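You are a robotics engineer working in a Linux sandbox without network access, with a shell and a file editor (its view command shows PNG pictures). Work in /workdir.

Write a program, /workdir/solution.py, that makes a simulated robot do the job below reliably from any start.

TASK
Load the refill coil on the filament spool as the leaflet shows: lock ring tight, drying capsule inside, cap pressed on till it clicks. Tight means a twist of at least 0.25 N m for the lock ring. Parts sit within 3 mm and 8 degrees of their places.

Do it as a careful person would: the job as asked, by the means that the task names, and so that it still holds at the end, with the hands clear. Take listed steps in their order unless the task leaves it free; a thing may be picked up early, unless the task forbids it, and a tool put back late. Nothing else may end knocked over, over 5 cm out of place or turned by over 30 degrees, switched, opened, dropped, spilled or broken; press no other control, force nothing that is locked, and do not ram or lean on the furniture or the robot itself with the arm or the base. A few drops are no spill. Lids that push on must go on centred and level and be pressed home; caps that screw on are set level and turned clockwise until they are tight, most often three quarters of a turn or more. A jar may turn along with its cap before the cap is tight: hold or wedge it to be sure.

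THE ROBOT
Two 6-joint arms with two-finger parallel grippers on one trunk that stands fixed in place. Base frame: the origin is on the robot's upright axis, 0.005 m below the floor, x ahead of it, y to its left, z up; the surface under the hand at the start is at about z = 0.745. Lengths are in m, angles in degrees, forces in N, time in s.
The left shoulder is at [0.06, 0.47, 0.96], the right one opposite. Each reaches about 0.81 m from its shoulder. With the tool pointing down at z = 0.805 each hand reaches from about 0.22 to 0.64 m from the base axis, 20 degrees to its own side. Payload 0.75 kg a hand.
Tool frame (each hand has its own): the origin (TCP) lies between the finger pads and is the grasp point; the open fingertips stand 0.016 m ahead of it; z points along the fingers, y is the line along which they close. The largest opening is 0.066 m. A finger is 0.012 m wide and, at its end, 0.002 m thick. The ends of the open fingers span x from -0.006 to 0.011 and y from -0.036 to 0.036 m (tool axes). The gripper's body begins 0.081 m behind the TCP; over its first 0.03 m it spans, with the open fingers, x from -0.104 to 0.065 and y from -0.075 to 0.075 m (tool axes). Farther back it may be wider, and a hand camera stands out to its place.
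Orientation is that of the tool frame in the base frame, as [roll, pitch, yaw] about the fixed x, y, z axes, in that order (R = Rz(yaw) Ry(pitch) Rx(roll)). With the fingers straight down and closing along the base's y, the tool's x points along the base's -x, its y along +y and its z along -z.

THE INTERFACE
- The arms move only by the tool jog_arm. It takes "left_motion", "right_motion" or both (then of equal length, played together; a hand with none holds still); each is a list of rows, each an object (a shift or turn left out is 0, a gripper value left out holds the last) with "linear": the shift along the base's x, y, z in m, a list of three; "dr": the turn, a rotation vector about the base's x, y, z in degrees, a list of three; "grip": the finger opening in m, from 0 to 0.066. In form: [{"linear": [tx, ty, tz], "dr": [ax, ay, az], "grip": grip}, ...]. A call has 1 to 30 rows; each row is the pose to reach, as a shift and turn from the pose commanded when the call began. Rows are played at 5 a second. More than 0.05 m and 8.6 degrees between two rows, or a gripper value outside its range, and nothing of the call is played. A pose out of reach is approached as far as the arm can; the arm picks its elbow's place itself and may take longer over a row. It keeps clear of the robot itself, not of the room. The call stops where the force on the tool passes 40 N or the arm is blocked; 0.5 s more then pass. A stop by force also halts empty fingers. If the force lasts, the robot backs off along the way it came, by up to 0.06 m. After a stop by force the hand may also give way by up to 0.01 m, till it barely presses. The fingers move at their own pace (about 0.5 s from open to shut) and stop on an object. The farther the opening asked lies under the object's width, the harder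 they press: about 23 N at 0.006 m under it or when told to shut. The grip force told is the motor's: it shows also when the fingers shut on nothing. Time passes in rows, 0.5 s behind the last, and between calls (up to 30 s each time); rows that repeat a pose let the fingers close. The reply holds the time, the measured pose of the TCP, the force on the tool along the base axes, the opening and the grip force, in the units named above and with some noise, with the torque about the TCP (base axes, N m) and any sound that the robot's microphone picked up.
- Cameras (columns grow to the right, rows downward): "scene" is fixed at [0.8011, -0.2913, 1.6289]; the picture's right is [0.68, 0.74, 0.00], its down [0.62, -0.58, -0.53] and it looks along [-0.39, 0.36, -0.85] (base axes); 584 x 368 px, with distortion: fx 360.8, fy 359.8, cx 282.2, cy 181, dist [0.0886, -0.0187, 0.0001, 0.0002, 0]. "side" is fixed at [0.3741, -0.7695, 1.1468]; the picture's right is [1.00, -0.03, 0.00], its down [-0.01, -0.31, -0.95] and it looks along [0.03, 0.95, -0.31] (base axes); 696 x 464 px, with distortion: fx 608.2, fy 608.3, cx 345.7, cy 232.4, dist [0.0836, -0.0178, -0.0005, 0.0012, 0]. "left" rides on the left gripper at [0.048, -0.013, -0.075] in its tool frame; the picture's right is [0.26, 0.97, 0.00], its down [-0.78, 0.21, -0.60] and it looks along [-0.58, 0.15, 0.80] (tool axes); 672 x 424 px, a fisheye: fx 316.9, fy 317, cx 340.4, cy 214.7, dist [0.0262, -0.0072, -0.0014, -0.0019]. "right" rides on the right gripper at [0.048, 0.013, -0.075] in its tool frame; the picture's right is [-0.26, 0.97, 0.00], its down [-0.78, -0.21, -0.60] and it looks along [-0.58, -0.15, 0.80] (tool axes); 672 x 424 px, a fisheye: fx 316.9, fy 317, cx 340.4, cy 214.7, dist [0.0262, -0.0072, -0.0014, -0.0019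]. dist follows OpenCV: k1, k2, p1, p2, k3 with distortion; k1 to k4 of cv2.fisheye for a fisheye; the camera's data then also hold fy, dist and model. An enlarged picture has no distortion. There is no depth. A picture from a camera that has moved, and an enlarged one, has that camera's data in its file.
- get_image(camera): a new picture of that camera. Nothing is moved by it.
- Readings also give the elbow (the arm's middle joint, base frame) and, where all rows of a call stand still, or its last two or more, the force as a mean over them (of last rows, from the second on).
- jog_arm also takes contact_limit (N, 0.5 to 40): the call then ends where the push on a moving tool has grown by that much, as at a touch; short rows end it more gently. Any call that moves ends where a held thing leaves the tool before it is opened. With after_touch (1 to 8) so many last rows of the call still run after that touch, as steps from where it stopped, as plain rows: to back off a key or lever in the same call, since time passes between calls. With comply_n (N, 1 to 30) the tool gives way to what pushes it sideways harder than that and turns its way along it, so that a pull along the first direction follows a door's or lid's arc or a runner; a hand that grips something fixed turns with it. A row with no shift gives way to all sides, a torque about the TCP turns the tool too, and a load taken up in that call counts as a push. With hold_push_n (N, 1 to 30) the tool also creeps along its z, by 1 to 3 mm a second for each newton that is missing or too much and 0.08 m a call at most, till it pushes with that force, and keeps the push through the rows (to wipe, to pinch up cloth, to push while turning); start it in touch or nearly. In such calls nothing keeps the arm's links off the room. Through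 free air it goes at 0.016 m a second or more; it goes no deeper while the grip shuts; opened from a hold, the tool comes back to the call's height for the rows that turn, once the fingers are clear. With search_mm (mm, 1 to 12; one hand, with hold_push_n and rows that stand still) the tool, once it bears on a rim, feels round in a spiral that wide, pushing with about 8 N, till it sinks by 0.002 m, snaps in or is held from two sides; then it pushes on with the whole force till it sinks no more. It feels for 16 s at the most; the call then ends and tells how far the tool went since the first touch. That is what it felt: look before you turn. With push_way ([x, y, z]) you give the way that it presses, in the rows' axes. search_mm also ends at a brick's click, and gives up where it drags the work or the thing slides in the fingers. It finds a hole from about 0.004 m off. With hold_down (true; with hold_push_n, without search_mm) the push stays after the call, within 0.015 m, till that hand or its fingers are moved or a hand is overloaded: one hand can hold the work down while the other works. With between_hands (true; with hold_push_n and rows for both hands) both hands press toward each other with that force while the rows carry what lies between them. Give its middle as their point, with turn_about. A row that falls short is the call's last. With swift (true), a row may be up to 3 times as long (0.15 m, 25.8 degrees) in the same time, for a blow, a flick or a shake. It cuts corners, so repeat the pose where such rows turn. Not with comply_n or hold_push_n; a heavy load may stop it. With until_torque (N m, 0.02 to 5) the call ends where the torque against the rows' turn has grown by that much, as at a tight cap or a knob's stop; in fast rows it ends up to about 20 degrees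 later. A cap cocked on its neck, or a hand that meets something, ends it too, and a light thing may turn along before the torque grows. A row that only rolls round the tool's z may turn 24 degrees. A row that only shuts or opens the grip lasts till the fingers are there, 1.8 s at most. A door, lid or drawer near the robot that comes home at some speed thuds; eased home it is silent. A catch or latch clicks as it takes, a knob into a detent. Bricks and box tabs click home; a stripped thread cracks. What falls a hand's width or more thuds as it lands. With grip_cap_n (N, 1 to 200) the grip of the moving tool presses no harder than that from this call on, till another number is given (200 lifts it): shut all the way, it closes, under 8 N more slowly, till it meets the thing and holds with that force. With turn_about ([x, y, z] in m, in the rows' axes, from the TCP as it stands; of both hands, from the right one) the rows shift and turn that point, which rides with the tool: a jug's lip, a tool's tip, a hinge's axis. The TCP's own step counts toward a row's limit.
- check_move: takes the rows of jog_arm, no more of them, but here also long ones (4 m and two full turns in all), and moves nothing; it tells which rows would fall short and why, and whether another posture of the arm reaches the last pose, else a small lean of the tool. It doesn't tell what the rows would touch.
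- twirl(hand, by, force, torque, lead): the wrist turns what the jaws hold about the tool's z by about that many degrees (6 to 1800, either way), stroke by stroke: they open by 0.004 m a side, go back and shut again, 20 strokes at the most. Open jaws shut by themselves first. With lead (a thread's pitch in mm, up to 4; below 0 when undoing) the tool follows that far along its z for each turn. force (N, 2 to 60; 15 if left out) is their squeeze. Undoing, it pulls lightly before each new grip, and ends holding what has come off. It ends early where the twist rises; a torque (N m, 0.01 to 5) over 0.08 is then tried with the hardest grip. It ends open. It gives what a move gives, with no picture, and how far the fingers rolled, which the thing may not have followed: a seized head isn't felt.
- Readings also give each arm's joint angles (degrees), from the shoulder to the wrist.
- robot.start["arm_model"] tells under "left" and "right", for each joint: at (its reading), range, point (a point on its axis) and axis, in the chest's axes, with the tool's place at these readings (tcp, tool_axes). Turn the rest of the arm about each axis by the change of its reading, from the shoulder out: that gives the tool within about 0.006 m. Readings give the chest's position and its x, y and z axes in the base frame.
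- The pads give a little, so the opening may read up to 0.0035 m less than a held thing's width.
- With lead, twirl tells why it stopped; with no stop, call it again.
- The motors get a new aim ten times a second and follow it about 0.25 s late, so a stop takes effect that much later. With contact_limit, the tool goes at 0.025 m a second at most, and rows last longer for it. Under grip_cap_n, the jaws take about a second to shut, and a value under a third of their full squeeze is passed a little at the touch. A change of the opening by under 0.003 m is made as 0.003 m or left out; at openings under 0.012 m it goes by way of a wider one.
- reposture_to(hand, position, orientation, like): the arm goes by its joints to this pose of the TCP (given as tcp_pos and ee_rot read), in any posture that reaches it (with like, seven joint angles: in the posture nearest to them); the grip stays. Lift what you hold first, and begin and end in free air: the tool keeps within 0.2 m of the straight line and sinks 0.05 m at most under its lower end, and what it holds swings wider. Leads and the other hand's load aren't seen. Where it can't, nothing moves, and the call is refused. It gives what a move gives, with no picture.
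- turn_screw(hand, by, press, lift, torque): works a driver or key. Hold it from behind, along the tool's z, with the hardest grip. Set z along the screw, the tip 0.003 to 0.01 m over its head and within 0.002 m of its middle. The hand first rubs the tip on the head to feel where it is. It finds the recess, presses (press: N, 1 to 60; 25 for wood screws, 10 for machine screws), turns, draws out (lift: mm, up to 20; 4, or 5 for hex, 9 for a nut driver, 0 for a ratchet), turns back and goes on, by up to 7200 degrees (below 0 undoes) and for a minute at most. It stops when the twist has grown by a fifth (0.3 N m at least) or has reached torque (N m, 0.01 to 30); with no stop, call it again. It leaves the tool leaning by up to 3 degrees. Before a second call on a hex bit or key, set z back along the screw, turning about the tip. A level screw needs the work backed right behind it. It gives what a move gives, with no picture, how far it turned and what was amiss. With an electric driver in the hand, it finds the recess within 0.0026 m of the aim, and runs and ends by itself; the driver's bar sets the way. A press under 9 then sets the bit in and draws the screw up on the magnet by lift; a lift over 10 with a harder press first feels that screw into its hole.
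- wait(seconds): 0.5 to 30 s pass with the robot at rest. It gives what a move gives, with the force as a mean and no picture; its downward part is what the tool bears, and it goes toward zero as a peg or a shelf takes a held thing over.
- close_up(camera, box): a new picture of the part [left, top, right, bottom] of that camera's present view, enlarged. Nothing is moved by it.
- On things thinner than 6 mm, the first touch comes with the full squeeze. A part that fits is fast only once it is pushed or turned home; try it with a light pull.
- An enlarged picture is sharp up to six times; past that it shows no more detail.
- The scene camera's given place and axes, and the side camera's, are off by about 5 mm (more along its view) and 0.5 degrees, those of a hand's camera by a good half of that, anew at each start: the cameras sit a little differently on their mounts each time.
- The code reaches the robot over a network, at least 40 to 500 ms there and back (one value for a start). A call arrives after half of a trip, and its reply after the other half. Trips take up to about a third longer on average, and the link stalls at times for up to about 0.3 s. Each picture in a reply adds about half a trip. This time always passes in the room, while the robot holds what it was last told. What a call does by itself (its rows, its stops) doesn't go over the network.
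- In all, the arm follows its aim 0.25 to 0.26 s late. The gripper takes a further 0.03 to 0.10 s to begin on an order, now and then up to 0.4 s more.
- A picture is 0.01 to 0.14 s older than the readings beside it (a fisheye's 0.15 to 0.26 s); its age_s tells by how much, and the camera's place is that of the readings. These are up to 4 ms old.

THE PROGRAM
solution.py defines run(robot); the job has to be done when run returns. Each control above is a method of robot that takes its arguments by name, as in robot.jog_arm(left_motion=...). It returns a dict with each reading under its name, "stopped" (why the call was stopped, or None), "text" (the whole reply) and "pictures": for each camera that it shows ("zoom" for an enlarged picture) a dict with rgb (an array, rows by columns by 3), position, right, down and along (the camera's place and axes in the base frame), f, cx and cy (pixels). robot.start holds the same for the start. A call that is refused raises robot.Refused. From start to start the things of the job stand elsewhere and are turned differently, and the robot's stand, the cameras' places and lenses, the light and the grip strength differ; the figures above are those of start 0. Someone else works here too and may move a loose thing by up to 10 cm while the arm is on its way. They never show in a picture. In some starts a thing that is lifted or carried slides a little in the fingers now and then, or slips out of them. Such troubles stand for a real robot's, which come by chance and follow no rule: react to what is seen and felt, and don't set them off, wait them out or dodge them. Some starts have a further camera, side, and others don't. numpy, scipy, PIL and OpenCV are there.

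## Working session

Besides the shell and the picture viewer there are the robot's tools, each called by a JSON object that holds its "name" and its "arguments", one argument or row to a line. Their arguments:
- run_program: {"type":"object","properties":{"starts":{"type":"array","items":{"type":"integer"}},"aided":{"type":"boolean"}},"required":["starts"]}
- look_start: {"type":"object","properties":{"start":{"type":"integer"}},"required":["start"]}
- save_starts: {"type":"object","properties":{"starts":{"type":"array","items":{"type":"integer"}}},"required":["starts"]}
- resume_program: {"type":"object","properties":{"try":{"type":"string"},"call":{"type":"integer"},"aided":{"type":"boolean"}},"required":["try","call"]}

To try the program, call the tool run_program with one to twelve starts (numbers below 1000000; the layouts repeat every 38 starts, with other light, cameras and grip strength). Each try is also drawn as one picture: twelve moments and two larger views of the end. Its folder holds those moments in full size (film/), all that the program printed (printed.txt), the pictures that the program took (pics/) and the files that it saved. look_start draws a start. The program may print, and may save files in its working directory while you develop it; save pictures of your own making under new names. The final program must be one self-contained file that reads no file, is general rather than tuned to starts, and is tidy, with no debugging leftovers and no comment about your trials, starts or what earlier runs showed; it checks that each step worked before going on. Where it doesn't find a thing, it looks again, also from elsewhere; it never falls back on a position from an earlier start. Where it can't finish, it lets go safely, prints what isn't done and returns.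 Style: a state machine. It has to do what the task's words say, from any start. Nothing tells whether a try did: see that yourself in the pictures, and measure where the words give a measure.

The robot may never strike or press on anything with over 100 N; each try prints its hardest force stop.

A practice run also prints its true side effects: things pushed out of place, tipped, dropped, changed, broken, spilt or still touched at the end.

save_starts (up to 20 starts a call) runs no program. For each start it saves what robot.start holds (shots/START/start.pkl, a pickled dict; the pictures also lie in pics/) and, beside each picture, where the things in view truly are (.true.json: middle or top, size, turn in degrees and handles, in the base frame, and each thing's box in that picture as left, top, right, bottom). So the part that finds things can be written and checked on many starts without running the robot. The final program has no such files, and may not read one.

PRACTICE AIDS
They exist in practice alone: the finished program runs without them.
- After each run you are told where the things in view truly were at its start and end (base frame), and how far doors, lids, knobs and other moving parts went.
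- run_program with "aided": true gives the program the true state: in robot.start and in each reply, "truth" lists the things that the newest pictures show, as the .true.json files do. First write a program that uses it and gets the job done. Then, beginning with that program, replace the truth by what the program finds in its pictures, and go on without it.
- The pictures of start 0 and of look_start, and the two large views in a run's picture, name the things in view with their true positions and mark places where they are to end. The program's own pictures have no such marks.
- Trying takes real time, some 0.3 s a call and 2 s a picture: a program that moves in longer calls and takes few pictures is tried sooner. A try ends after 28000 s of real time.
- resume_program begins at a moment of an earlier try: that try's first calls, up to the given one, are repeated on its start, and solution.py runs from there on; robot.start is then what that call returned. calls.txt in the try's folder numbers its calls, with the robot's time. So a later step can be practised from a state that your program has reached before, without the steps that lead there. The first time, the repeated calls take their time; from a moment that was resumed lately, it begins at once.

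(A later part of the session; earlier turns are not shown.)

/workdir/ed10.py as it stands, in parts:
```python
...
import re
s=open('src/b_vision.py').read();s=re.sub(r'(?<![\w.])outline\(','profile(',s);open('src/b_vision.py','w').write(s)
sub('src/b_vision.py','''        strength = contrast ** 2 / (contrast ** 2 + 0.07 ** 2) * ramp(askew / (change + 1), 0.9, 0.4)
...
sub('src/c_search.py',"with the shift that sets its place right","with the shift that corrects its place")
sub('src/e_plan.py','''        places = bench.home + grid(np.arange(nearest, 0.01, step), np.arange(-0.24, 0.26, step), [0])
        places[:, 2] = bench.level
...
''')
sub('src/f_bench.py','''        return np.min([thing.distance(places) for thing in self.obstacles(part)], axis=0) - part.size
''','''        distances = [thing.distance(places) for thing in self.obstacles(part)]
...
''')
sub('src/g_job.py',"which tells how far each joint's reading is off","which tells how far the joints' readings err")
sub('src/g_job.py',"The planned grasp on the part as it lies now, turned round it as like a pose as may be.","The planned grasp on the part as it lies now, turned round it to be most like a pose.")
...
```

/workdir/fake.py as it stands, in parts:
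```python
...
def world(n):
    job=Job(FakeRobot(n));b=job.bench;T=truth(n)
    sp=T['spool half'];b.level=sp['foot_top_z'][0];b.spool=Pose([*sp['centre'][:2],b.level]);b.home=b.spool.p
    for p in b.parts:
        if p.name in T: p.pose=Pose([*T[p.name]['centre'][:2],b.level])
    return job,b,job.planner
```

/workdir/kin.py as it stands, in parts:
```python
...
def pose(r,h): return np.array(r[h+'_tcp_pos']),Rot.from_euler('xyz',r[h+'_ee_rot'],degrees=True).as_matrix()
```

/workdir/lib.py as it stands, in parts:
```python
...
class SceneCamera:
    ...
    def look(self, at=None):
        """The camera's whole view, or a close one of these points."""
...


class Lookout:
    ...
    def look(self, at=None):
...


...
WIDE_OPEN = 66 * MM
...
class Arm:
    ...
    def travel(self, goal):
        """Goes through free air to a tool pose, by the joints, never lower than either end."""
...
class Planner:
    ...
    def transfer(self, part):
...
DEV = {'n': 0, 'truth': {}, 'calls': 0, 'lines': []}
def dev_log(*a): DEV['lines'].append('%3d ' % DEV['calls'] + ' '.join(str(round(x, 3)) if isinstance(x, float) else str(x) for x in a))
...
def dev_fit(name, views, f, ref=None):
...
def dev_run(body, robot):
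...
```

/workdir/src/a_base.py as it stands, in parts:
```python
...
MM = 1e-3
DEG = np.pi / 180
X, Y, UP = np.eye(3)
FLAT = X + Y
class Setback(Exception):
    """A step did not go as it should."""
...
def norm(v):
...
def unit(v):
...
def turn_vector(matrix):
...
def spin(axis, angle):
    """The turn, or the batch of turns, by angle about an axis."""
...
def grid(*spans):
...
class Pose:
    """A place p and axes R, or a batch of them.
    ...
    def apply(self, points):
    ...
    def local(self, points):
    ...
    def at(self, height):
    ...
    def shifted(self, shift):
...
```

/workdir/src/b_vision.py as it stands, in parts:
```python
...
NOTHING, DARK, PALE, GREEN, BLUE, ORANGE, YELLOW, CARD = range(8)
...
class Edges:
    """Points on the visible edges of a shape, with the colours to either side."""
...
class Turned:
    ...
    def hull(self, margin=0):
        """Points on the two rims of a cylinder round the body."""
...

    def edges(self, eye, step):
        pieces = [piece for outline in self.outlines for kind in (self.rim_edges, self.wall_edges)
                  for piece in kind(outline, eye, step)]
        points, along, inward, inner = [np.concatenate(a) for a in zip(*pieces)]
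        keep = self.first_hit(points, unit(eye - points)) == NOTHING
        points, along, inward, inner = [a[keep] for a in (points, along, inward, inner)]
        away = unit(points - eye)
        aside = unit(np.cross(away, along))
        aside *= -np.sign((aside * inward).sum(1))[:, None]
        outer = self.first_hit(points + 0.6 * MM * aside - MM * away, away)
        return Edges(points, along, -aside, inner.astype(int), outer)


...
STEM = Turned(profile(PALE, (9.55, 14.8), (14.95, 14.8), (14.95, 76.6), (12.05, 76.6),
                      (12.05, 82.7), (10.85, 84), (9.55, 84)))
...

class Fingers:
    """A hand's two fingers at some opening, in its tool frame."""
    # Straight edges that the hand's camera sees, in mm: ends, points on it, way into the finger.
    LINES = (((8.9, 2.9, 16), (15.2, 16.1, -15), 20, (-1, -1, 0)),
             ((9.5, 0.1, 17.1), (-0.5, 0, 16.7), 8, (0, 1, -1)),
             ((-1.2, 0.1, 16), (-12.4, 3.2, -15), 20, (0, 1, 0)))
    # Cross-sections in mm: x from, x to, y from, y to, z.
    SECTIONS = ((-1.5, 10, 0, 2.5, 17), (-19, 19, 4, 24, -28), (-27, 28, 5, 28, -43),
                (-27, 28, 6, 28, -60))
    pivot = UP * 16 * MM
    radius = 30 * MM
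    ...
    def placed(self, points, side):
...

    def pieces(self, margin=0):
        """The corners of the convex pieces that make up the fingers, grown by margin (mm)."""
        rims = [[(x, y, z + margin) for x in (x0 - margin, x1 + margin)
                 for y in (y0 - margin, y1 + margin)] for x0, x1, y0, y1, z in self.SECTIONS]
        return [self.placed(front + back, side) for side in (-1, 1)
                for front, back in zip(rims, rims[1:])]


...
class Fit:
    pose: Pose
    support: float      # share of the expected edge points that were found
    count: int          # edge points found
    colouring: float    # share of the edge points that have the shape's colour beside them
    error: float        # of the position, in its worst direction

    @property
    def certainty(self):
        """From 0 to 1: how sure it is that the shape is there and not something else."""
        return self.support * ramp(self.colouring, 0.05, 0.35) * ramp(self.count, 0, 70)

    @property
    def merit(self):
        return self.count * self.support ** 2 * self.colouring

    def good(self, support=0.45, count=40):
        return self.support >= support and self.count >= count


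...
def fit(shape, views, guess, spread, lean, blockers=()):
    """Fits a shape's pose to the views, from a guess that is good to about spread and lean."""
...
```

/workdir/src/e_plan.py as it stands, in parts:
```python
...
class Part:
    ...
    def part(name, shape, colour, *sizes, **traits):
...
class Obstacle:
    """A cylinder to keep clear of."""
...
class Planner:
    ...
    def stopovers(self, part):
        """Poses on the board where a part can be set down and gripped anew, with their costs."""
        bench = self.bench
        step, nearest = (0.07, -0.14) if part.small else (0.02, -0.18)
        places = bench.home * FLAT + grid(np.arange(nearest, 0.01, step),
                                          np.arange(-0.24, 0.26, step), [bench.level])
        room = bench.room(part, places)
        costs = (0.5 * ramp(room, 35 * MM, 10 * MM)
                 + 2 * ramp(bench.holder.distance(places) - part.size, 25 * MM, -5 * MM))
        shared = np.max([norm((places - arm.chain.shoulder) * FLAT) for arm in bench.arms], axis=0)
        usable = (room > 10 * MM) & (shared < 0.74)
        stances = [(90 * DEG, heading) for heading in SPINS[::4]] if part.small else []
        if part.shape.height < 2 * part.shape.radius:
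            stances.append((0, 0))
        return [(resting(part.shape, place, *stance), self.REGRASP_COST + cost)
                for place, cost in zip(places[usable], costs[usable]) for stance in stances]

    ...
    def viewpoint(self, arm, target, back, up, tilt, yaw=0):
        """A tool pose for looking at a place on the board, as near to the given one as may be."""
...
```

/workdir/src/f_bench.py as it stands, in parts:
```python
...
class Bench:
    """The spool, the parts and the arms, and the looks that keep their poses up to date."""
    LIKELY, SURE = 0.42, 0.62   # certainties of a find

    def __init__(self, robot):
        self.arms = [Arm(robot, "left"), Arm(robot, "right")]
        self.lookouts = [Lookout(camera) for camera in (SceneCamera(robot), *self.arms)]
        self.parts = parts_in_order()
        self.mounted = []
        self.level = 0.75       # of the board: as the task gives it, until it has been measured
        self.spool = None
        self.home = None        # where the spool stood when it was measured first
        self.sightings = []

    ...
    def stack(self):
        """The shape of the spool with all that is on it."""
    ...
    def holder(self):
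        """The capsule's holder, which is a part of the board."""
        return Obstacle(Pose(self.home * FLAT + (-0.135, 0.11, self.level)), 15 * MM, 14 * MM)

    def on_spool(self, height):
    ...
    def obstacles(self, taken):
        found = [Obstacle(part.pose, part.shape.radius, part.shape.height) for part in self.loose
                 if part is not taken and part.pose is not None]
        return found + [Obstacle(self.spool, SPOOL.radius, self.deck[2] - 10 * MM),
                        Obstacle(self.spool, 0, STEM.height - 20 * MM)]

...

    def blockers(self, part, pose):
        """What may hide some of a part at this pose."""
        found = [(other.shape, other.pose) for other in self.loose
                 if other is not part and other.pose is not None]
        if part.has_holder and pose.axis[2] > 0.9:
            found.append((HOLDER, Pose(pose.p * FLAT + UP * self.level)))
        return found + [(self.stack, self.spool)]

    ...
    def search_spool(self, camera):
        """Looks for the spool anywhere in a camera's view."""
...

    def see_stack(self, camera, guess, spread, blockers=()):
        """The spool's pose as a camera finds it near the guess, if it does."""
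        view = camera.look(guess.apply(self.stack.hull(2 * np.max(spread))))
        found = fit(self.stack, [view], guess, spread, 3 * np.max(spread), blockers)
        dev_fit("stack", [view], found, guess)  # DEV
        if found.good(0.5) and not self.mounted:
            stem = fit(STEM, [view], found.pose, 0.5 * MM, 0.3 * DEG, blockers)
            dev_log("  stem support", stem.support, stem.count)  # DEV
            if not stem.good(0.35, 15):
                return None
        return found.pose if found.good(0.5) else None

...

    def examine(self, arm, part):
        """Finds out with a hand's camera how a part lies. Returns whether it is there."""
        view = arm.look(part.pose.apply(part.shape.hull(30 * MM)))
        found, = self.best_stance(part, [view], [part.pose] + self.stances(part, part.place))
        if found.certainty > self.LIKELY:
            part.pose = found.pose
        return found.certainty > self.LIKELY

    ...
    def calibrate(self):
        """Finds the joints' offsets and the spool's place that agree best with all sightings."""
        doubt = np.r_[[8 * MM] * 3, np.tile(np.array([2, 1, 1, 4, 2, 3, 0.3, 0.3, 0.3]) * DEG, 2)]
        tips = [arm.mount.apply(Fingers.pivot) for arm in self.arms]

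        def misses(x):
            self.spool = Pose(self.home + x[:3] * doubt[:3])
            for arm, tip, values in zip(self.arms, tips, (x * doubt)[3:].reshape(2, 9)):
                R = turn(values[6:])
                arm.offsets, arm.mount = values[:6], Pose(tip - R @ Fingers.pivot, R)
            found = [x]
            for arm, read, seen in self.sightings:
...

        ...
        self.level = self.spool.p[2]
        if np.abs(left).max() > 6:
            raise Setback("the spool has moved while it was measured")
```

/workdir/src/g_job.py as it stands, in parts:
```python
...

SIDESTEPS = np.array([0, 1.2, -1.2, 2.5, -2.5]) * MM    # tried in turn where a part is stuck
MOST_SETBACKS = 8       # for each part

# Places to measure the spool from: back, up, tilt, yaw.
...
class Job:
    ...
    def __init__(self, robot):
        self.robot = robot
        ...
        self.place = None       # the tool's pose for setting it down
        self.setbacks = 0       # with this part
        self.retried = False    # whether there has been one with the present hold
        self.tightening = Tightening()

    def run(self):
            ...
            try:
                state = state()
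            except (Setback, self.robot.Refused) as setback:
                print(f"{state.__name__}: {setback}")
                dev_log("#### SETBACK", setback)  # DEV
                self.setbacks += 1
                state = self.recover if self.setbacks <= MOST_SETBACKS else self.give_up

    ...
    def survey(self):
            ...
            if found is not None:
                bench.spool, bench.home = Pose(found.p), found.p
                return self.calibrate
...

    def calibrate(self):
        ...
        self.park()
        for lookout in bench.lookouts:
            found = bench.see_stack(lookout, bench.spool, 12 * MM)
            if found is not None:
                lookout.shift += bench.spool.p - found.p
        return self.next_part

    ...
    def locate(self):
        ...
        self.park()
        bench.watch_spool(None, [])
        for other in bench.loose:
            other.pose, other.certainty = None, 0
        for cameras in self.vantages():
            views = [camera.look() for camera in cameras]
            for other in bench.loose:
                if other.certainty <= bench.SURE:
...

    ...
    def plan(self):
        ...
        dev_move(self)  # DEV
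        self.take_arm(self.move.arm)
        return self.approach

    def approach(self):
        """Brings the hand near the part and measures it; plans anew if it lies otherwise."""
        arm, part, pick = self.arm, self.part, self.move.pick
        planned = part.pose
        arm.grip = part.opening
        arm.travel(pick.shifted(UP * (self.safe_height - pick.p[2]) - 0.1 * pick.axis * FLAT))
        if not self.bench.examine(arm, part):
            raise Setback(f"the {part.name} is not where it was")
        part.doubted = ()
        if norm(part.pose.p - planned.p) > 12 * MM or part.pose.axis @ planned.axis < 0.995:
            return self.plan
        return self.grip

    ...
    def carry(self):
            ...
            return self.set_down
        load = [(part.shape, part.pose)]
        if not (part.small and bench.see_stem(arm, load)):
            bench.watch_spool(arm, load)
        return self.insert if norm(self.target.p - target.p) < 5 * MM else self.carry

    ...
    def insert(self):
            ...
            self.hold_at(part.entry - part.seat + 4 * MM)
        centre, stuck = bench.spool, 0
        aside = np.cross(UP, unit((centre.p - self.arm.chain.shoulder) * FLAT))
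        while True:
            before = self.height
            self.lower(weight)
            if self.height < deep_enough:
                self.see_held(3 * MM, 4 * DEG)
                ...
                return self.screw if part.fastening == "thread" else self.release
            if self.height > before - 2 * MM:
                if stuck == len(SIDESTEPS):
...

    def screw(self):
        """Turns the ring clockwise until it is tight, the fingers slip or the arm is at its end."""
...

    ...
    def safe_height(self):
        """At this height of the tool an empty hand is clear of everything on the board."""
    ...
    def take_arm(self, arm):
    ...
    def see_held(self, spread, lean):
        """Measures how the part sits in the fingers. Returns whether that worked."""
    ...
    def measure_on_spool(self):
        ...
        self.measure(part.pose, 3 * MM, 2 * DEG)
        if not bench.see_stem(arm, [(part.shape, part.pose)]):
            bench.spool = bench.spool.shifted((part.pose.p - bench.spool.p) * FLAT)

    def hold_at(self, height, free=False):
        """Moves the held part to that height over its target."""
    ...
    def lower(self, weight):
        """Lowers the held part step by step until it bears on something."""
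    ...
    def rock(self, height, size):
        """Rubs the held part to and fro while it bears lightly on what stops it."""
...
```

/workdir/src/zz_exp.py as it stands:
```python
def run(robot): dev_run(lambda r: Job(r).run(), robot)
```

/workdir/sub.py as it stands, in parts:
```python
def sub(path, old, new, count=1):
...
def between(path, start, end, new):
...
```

```bash
cd /workdir && cat > ed11.py <<'E'
from sub import *
# board
between('src/b_vision.py','class Fingers:','    # Straight edges','''def straight_edges(lines, inner, outer):
    """Edges along lines, each given as (start, end, number of points, way into the body)."""
    pieces = []
    for start, end, count, inward in lines:
        points = start + np.linspace(0.15, 0.85, count)[:, None] * (end - start)
        pieces.append((points, 0 * points + unit(end - start), 0 * points + inward))
    points, along, inward = [np.vstack(a) for a in zip(*pieces)]
    return Edges(points, along, inward, np.full(len(points), inner), np.full(len(points), outer))


class Board:
    """The top of the work board. Its origin is the spool's place on it."""
    CORNERS = np.array([(-215, -290, 0), (125, -290, 0), (125, 290, 0), (-215, 290, 0)]) * MM
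    HOLDER = np.array([-135, 110, 0]) * MM
    pivot = np.zeros(3)
    radius = 0.3

    def edges(self, *_):
        lines = [(start, end, 60, np.cross(UP, unit(end - start)))
                 for start, end in zip(self.CORNERS, np.roll(self.CORNERS, -1, 0))]
        return straight_edges(lines, CARD, CARD)


class Fingers:
    """A hand's two fingers at some opening, in its tool frame."""
''')
between('src/b_vision.py','''    def edges(self, eye, step):
        pieces = []
        for side''','    def pieces(self','''    def edges(self, *_):
        lines = [(*self.placed([start, end], side), count, np.multiply(inward, (1, side, 1)))
                 for side in (-1, 1) for start, end, count, inward in self.LINES]
        return straight_edges(lines, DARK, NOTHING)

''')
between('src/e_plan.py','        step, nearest = (0.07','        room = bench.room','''        step, nearest = (0.07, -0.14) if part.small else (0.02, -0.175)
        places = bench.board.apply(grid(np.arange(nearest, 0.01, step),
                                        np.arange(-0.24, 0.26, step), [0]))
''')
sub('src/f_bench.py','''        self.home = None        # where the spool stood when it was measured first
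''','''        self.board = None
''')
sub('src/f_bench.py','Pose(self.home * FLAT + (-0.135, 0.11, self.level))','Pose(self.board.apply(Board.HOLDER))')
sub('src/f_bench.py','Pose(self.home + x[:3]','Pose(self.board.p + x[:3]')
sub('src/f_bench.py','np.r_[[8 * MM] * 3,','np.r_[[15 * MM] * 3,')
sub('src/f_bench.py','if np.abs(left).max() > 6:','if np.abs(left[3:]).max() > 6:')
sub('src/g_job.py','bench.spool, bench.home = Pose(found.p), found.p','bench.spool = bench.board = Pose(found.p)')
# blockers
sub('src/f_bench.py','''    def blockers(self, part, pose):
        """What may hide some of a part at this pose."""
        found = [(other.shape, other.pose) for other in self.loose
                 if other is not part and other.pose is not None]
''','''    def bodies(self, but=None):
        """The shapes and poses of the loose parts."""
        return [(part.shape, part.pose) for part in self.loose
                if part is not but and part.pose is not None]

    def blockers(self, part, pose):
        """What may hide some of a part at this pose."""
        found = self.bodies(but=part)
''')
sub('src/f_bench.py','''        found = [Obstacle(part.pose, part.shape.radius, part.shape.height) for part in self.loose
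                 if part is not taken and part.pose is not None]
''','''        found = [Obstacle(pose, shape.radius, shape.height) for shape, pose in self.bodies(taken)]
''')
between('src/f_bench.py','    def see_stack(self','    def examine(self','''    def onlookers(self, busy):
        """The cameras that stay at rest while this arm works."""
        return [lookout for lookout in self.lookouts[::-1] if lookout.camera is not busy]

    def see_stack(self, camera, guess, spread):
        """The spool's pose as a camera finds it near the guess, if it does."""
        view = camera.look(guess.apply(self.stack.hull(2 * np.max(spread))))
        found = fit(self.stack, [view], guess, spread, 3 * np.max(spread), self.bodies())
        dev_fit("stack", [view], found, guess)  # DEV
        if found.good(0.5) and not self.mounted:
            stem = fit(STEM, [view], found.pose, 0.5 * MM, 0.3 * DEG, self.bodies())
            dev_log("  stem support", stem.support, stem.count)  # DEV
            if not stem.good(0.35, 15):
                return None
        return found.pose if found.good(0.5) else None

    def see_stem(self, arm):
        """Measures the spool's place by its stem from close by. Returns whether that worked."""
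        view = arm.look(self.on_spool(0.03).apply(STEM.hull(12 * MM) * (1, 1, 0.7)))
        blockers = self.bodies() + [(part.shape, self.on_spool(part.seat)) for part in self.mounted]
        found = fit(STEM, [view], self.spool, 2 * MM, 0.1 * DEG, blockers)
        dev_fit("stem", [view], found, self.spool)  # DEV
        if found.good(0.5, 60):
            self.spool = Pose(found.pose.at(STEM.height) - UP * STEM.height)
        return found.good(0.5, 60)

    def align(self, lookouts, spread=ON_BOARD):
        """Corrects these cameras' places, so that they show the spool where it was measured."""
        for lookout in lookouts:
            found = self.see_stack(lookout, Pose(self.spool.p * FLAT + UP * self.level), spread)
            if found is not None:
                lookout.shift += self.spool.p * FLAT + UP * self.level - found.p

    def watch_spool(self, cameras):
        """Checks that the spool is still in its place, and finds it again if not."""
        for widely, camera in itertools.product((False, True), cameras):
            guess = self.search_spool(camera) if widely else self.spool
            found = guess and self.see_stack(camera, Pose(guess.p * FLAT + UP * self.level),
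                                             self.ON_BOARD)
            if found:
                if norm((found.p - self.spool.p) * FLAT) > 2.5 * MM:
                    self.spool = Pose(found.p)
                return
        raise Setback("the spool is not to be seen")

    def see_board(self):
        """Measures how the board is turned about the spool."""
        views = [lookout.look() for lookout in self.lookouts]
        trials = [[fit(Board(), [view], Pose(self.spool.p, spin(UP, angle)), 2 * MM, DEG)
                   for view in views] for angle in np.arange(-16, 17, 2) * DEG]
        fits = max(trials, key=lambda fits: sum(found.count for found in fits))
        for view, found in zip(views, fits): dev_fit("work board", [view], found, self.spool); dev_log("   turn", turn_vector(found.pose.R)[2] / DEG)  # DEV
        best = max(fits, key=lambda found: found.count)
        self.board = Pose(self.spool.p, spin(UP, turn_vector(best.pose.R)[2]))

''')
sub('src/f_bench.py','''    LIKELY, SURE = 0.42, 0.62   # certainties of a find
''','''    LIKELY, SURE = 0.42, 0.62               # certainties of a find
    ON_BOARD = np.array([5, 5, 0.03]) * MM  # the spread of a guess that is known to stand on it
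''')
sub('src/g_job.py','''        for lookout in bench.lookouts:
            found = bench.see_stack(lookout, bench.spool, 12 * MM)
            if found is not None:
                lookout.shift += bench.spool.p - found.p
''','''        bench.align(bench.lookouts, 12 * MM)
        bench.see_board()
''')
sub('src/g_job.py','''        bench.watch_spool(None, [])
        for other in bench.loose:
            other.pose, other.certainty = None, 0
''','''        for other in bench.loose:
            other.pose, other.certainty = None, 0
        with suppress(Setback):     # a fallen part may hide the spool
            bench.watch_spool(bench.onlookers(self.arm) + [self.arm])
''')
sub('src/g_job.py','''        self.take_arm(self.move.arm)
        return self.approach
''','''        self.take_arm(self.move.arm)
        return self.sight

    def sight(self):
        """Measures the spool with the hand that is to work, and sets the other cameras by that."""
        arm, bench = self.arm, self.bench
        planned = bench.spool.p
        arm.travel(self.planner.viewpoint(arm, planned, 0.03, bench.headroom, 25 * DEG))
        bench.watch_spool([arm] + bench.onlookers(arm))
        if norm(bench.spool.p - planned) > 12 * MM:
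            return self.plan
        if bench.see_stem(arm):
            bench.align(bench.onlookers(arm))
        return self.approach
''')
sub('src/f_bench.py','''    @property
    def holder(self):''','''    @property
    def headroom(self):
        """This high over the board an empty hand is clear of everything."""
        tops = [pose.apply(shape.hull())[:, 2].max() for shape, pose in self.bodies()]
        return max([self.carry_level, *tops]) + 35 * MM - self.level

    @property
    def holder(self):''')
sub('src/g_job.py','''        load = [(part.shape, part.pose)]
        if not (part.small and bench.see_stem(arm, load)):
            bench.watch_spool(arm, load)
''','''        if not (part.small and bench.see_stem(arm)):
            bench.watch_spool(bench.onlookers(arm))
''')
sub('src/g_job.py','bench.see_stem(arm, [(part.shape, part.pose)])','bench.see_stem(arm)')
# insert: progress renews the tries
sub('src/g_job.py','''        centre, stuck = bench.spool, 0
        aside = np.cross(UP, unit((centre.p - self.arm.chain.shoulder) * FLAT))
        while True:
            before = self.height
            self.lower(weight)
''','''        aside = np.cross(UP, unit((bench.spool.p - self.arm.chain.shoulder) * FLAT))
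        lowest, centre, stuck = self.height, bench.spool, 0
        while True:
            self.lower(weight)
''')
between('src/g_job.py','            if self.height > before - 2 * MM:','    def screw(self):','''            if self.height < lowest - 2 * MM:
                lowest, centre, stuck = self.height, bench.spool, 0
            elif stuck == len(SIDESTEPS):
                bench.spool = centre
                raise Setback(f"the {part.name} does not go on")
            else:
                bench.spool, stuck = centre.shifted(aside * SIDESTEPS[stuck]), stuck + 1
                self.hold_at(self.height + 3 * MM)
                self.see_held(3 * MM, 4 * DEG)
            self.rock(min(lowest, self.height) - 4 * MM, 1 + 0.15 * stuck)

''')
sub('src/g_job.py','np.array([0, 1.2, -1.2, 2.5, -2.5]) * MM    #','np.array([0, 1.2, -1.2, 2.5, -2.5, 4, -4]) * MM     #')
E
python3 ed11.py && grep -n "safe_height\|\.home" src/*.py
```

```text
src/g_job.py:167:        arm.travel(pick.shifted(UP * (self.safe_height - pick.p[2]) - 0.1 * pick.axis * FLAT))
src/g_job.py:319:        arm.rise_to(self.safe_height)
src/g_job.py:365:    def safe_height(self):
src/g_job.py:535:        self.arm.rise_to(self.safe_height)
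```

```bash
cd /workdir && cat > ed12.py <<'E'
from sub import *
between('src/f_bench.py','    def headroom(self):','    @property\n    def holder','''    def safe_height(self):
        """At this height of the tool an empty hand is clear of everything on the board."""
        tops = [pose.apply(shape.hull())[:, 2].max() for shape, pose in self.bodies()]
        return max([self.carry_level, *tops]) + 35 * MM

''')
between('src/g_job.py','    @property\n    def safe_height','    @property\n    def target','')
s=open('src/g_job.py').read().replace('self.safe_height','self.bench.safe_height');open('src/g_job.py','w').write(s)
sub('src/g_job.py','''        planned = bench.spool.p
        arm.travel(self.planner.viewpoint(arm, planned, 0.03, bench.headroom, 25 * DEG))
''','''        planned, up = bench.spool.p, bench.safe_height - bench.level
        arm.grip = WIDE_OPEN
        arm.travel(self.planner.viewpoint(arm, planned, 0.03, up, 25 * DEG))
''')
sub('src/f_bench.py','''        """Checks that the spool is still in its place, and finds it again if not."""''','''        """Looks whether the spool has been moved, and where to. Returns whether it was seen."""''')
sub('src/f_bench.py','''                return
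        raise Setback("the spool is not to be seen")
''','''                return True
        return False
''')
sub('src/g_job.py','''        with suppress(Setback):     # a fallen part may hide the spool
            bench.watch_spool(bench.onlookers(self.arm) + [self.arm])
''','''        bench.watch_spool(bench.onlookers(self.arm) + [self.arm])
''')
sub('src/g_job.py','''        if not (part.small and bench.see_stem(arm)):
            bench.watch_spool(bench.onlookers(arm))
''','''        if not ((part.small and bench.see_stem(arm)) or bench.watch_spool(bench.onlookers(arm))):
            raise Setback("the spool is not to be seen")
''')
sub('src/g_job.py','''MOST_SETBACKS = 8       # for each part
''','''MOST_SETBACKS, MOST_STATES = 8, 300                             # for each part
''')
sub('src/g_job.py','''        self.setbacks = 0       # with this part
''','''        self.states = 0         # passed through with this part
        self.setbacks = 0       # with this part
''')
sub('src/g_job.py','''            try:
                state = state()
''','''            self.states += 1
            if self.setbacks > MOST_SETBACKS or self.states > MOST_STATES:
                state = self.give_up
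            try:
                state = state()
''')
sub('src/g_job.py','state = self.recover if self.setbacks <= MOST_SETBACKS else self.give_up','state = self.recover')
sub('src/g_job.py','''        self.setbacks = 0
        self.planner''','''        self.states = self.setbacks = 0
        self.planner''')
E
python3 ed12.py && sed -i 's/b.home=b.spool.p/b.board=Pose(b.spool.p,spin(UP,(T["spool half"]["yaw"]+90)*DEG))/' fake.py && cat > zz_loc.py <<'E'

class LocJob(Job):
    def approach(s):
        b = s.bench; m = s.move
        print('board %.1f true %.0f' % (turn_vector(b.board.R)[2] / DEG, DEV['truth']['spool half']['yaw'] + 90), m.arm.side, '%.1f' % m.cost, m.stopover and b.board.local(m.stopover.p) / MM)
def run(robot): dev_run(lambda r: LocJob(r).run(), robot)
E
./build.sh final && python3 lint.py; cp zz_loc.py src/zz_exp.py && ./build.sh dev && cat > t_plan6.py <<'E'
from fake import *
for n in range(28):
    job,b,pl=world(n);out=[]
    for k,part in enumerate(b.parts):
        b.mounted=b.parts[:k]
        try:
            m=pl.transfer(part);out.append('%s%.1f%s'%(m.arm.side[0],m.cost,' stop %s'%(b.board.local(m.stopover.p)[:2]/MM) if m.stopover else ''))
        except Setback: out.append('FAIL')
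    print(n,' | '.join(out),flush=True)
E
python3 t_plan6.py
```

```text
long 1416 101 SIDESTEPS = np.array([0, 1.2, -1.2, 2.5, -2.5, 4, -4]) * MM     # tried in turn where a part is stuck
unused ['_']
align UNDEFINED {'ON_BOARD'}
run UNDEFINED {'setback'}
1939 lines False False
0 l0.2 | r0.6 | l0.1 | l0.1 | l0.3
1 l0.3 | r2.2 stop [-175. -140.] | l0.8 | l0.1 | l0.3
2 l0.9 | r0.1 | r0.1 | r0.0 | r0.0
3 l0.5 | r2.0 | l0.7 | l0.1 | l0.6
4 l0.2 | r0.4 | l0.3 | l0.0 | l0.1
5 l0.3 | l0.8 | l0.3 | l0.1 | l0.3
6 l0.2 | r0.2 | l0.4 | l0.0 | l0.0
7 l0.2 | r0.3 | r0.5 | l0.0 | r0.4
8 l2.7 | r1.3 | r2.3 | r1.0 | l1.5
9 l1.1 | r1.5 | l1.1 | l0.5 | r1.5
10 l0.2 | r0.8 | l0.1 | l0.0 | l0.0
11 l3.1 | r0.3 | r0.8 | r0.1 | r0.8
12 l0.2 | r1.9 | l0.1 | l0.1 | l0.1
13 l0.5 | r0.5 | l0.7 | l0.2 | l0.3
14 l1.4 | r0.6 | r0.7 | r0.0 | r0.1
15 l0.1 | r1.2 | l0.8 | l0.1 | l0.2
16 l3.4 stop [-175.  200.] | r0.0 | r0.1 | r0.0 | r0.3
17 l3.5 stop [-175.  200.] | r0.0 | r0.1 | r0.0 | r0.2
18 l2.9 stop [-175.  220.] | r0.1 | r0.1 | r0.0 | r0.3
19 l0.1 | r1.6 | l0.4 | l0.1 | l0.0
20 l0.7 | r0.4 | r0.2 | r0.0 | l0.7
21 l0.2 | r0.3 | l0.2 | l0.0 | l0.3
22 l1.9 | r0.1 | r0.3 | r0.0 | r0.5
23 l0.4 | r0.0 | r0.2 | r0.0 | l0.1
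24 l3.2 stop [-175.  200.] | r0.0 | r0.1 | r0.0 | r0.2
25 l0.2 | r1.3 | l0.5 | l0.0 | l0.0
26 l0.2 | l1.0 | l0.1 | l0.1 | l0.0
27 l0.2 | r0.7 | l0.2 | l0.1 | l0.0
```

{"name": "run_program", "arguments": {
  "starts": [93,94,87,81],
  "aided": true
}}

```text
start 93: the program ran to its end; ended at 144 s after 81 calls; force stops 0; side effects: none; picture: runs/027_start93/film.png
truly, at the start (base frame, m): refill coil middle [0.552, 0.086, 0.761], turned 117.0 degrees; spool flange middle [0.588, -0.355, 0.753], turned -59.0 degrees; drying capsule middle [0.456, -0.088, 0.775], turned 53.0 degrees; lock ring middle [0.429, -0.182, 0.748], turned -155.0 degrees; stem cap middle [0.339, -0.21, 0.752], turned -2.0 degrees; work board middle [0.527, -0.147, 0.744], turned -96.0 degrees; spool half middle [0.572, -0.152, 0.783], turned -96.0 degrees
truly, at the end (base frame, m): refill coil middle [0.552, 0.086, 0.761], turned 117.0 degrees; spool flange middle [0.588, -0.355, 0.753], turned -59.0 degrees; drying capsule middle [0.456, -0.088, 0.775], turned 53.0 degrees; lock ring middle [0.429, -0.182, 0.748], turned -155.0 degrees; stem cap middle [0.339, -0.21, 0.752], turned -2.0 degrees; work board middle [0.527, -0.147, 0.744], turned -96.0 degrees; spool half middle [0.572, -0.152, 0.783], turned -96.0 degrees; spool leaflet middle [0.87, -0.164, 0.865], turned -87.0 degrees
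board -6.2 true -6 left 3.6 [-175.  200.    0.]

start 94: the program ran to its end; ended at 134 s after 87 calls; force stops 0; side effects: none; picture: runs/027_start94/film.png
truly, at the start (base frame, m): refill coil middle [0.548, 0.069, 0.76], turned -22.0 degrees; spool flange middle [0.525, -0.351, 0.751], turned -121.0 degrees; drying capsule middle [0.401, -0.058, 0.773], turned -7.0 degrees; lock ring middle [0.369, -0.128, 0.746], turned -94.0 degrees; stem cap middle [0.322, -0.211, 0.753], turned -22.0 degrees; work board middle [0.464, -0.125, 0.742], turned -94.0 degrees; spool half middle [0.509, -0.128, 0.781], turned -94.0 degrees; spool leaflet middle [0.788, -0.199, 0.864], turned -103.0 degrees
truly, at the end (base frame, m): refill coil middle [0.548, 0.069, 0.76], turned -22.0 degrees; spool flange middle [0.525, -0.351, 0.751], turned -121.0 degrees; drying capsule middle [0.401, -0.058, 0.773], turned -7.0 degrees; lock ring middle [0.369, -0.128, 0.746], turned -94.0 degrees; stem cap middle [0.322, -0.211, 0.753], turned -22.0 degrees; spool half middle [0.509, -0.128, 0.781], turned -94.0 degrees; work board middle [0.464, -0.125, 0.742], turned -94.0 degrees; spool leaflet middle [0.788, -0.199, 0.864], turned -103.0 degrees
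board -4.6 true -4 left 3.2 [-175.  220.    0.]

start 87: the program ran to its end; ended at 136 s after 82 calls; force stops 0; side effects: none; picture: runs/027_start87/film.png
truly, at the start (base frame, m): refill coil middle [0.591, 0.153, 0.763], turned 43.0 degrees; spool flange middle [0.607, -0.262, 0.755], turned 80.0 degrees; drying capsule middle [0.439, 0.051, 0.777], turned -85.0 degrees; lock ring middle [0.444, -0.069, 0.75], turned -85.0 degrees; stem cap middle [0.372, -0.236, 0.754], turned -103.0 degrees; work board middle [0.538, -0.051, 0.746], turned -85.0 degrees; spool half middle [0.582, -0.048, 0.785], turned -85.0 degrees
truly, at the end (base frame, m): refill coil middle [0.591, 0.153, 0.763], turned 43.0 degrees; spool flange middle [0.607, -0.262, 0.755], turned 80.0 degrees; drying capsule middle [0.439, 0.051, 0.777], turned -85.0 degrees; lock ring middle [0.444, -0.069, 0.75], turned -85.0 degrees; stem cap middle [0.372, -0.236, 0.754], turned -103.0 degrees; spool half middle [0.582, -0.048, 0.785], turned -85.0 degrees; work board middle [0.538, -0.051, 0.746], turned -85.0 degrees; spool leaflet middle [0.873, -0.032, 0.868], turned -87.0 degrees
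board 4.7 true 5 left 3.7 None

start 81: the program ran to its end; ended at 109 s after 79 calls; force stops 0; side effects: none; picture: runs/027_start81/film.png
truly, at the start (base frame, m): refill coil middle [0.374, 0.356, 0.764], turned -171.0 degrees; spool flange middle [0.438, -0.091, 0.756], turned 95.0 degrees; drying capsule middle [0.341, 0.181, 0.778], turned 129.0 degrees; lock ring middle [0.381, 0.065, 0.751], turned -90.0 degrees; stem cap middle [0.283, 0.186, 0.757], turned -95.0 degrees; work board middle [0.446, 0.135, 0.747], turned -83.0 degrees; spool half middle [0.491, 0.141, 0.786], turned -83.0 degrees; spool leaflet middle [0.738, 0.169, 0.868], turned -81.0 degrees
truly, at the end (base frame, m): refill coil middle [0.374, 0.356, 0.764], turned -171.0 degrees; spool flange middle [0.438, -0.091, 0.756], turned 95.0 degrees; drying capsule middle [0.341, 0.181, 0.778], turned 129.0 degrees; lock ring middle [0.381, 0.065, 0.751], turned -90.0 degrees; stem cap middle [0.283, 0.186, 0.757], turned -95.0 degrees; spool half middle [0.491, 0.141, 0.786], turned -83.0 degrees; work board middle [0.446, 0.135, 0.747], turned -83.0 degrees; spool leaflet middle [0.738, 0.169, 0.868], turned -81.0 degrees
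board 6.5 true 7 left 0.3 None
```

```bash
cd /workdir && ls && cat build.sh && wc -l src/*.py && grep -n "SIDESTEPS" src/g_job.py
```

```text
build.sh
dev.py
ed1.py
ed10.py
ed11.py
ed12.py
ed2.py
ed3.py
ed4.py
ed5.py
ed6.py
ed7.py
ed8.py
ed9.py
fake.py
fm.py
kin.py
lg.sh
lib.py
lint.py
mont.py
pics
plot.py
rd.py
runs
shots
slides.py
solution.py
src
src_ctx3
src_ctx4
start0
sub.py
t_cal.py
t_cert.py
t_chk.py
t_chk2.py
t_col.py
t_col2.py
t_col3.py
t_dim.py
t_fing.py
t_fing2.py
t_fing3.py
t_fit.py
t_kp.py
t_kp2.py
t_plan.py
t_plan2.py
t_plan3.py
t_plan4.py
t_plan5.py
t_plan6.py
t_play.py
t_s2.py
t_s3.py
t_search.py
t_stand.py
t_stem.py
tmp
zz_drop.py
zz_full.py
zz_loc.py
#!/bin/bash
# ./build.sh dev|final
cd /workdir
if [ "$1" = final ]; then cat src/[a-y]_*.py | grep -v '# DEV$' > solution.py; else cat src/*.py > solution.py; fi
cat src/*.py > lib.py
  120 src/a_base.py
  436 src/b_vision.py
   61 src/c_search.py
  270 src/d_arm.py
  276 src/e_plan.py
  258 src/f_bench.py
  538 src/g_job.py
   60 src/z_dev.py
    6 src/zz_exp.py
 2025 total
7:SIDESTEPS = np.array([0, 1.2, -1.2, 2.5, -2.5, 4, -4]) * MM     # tried in turn where a part is stuck
260:            elif stuck == len(SIDESTEPS):
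264:                bench.spool, stuck = centre.shifted(aside * SIDESTEPS[stuck]), stuck + 1
```

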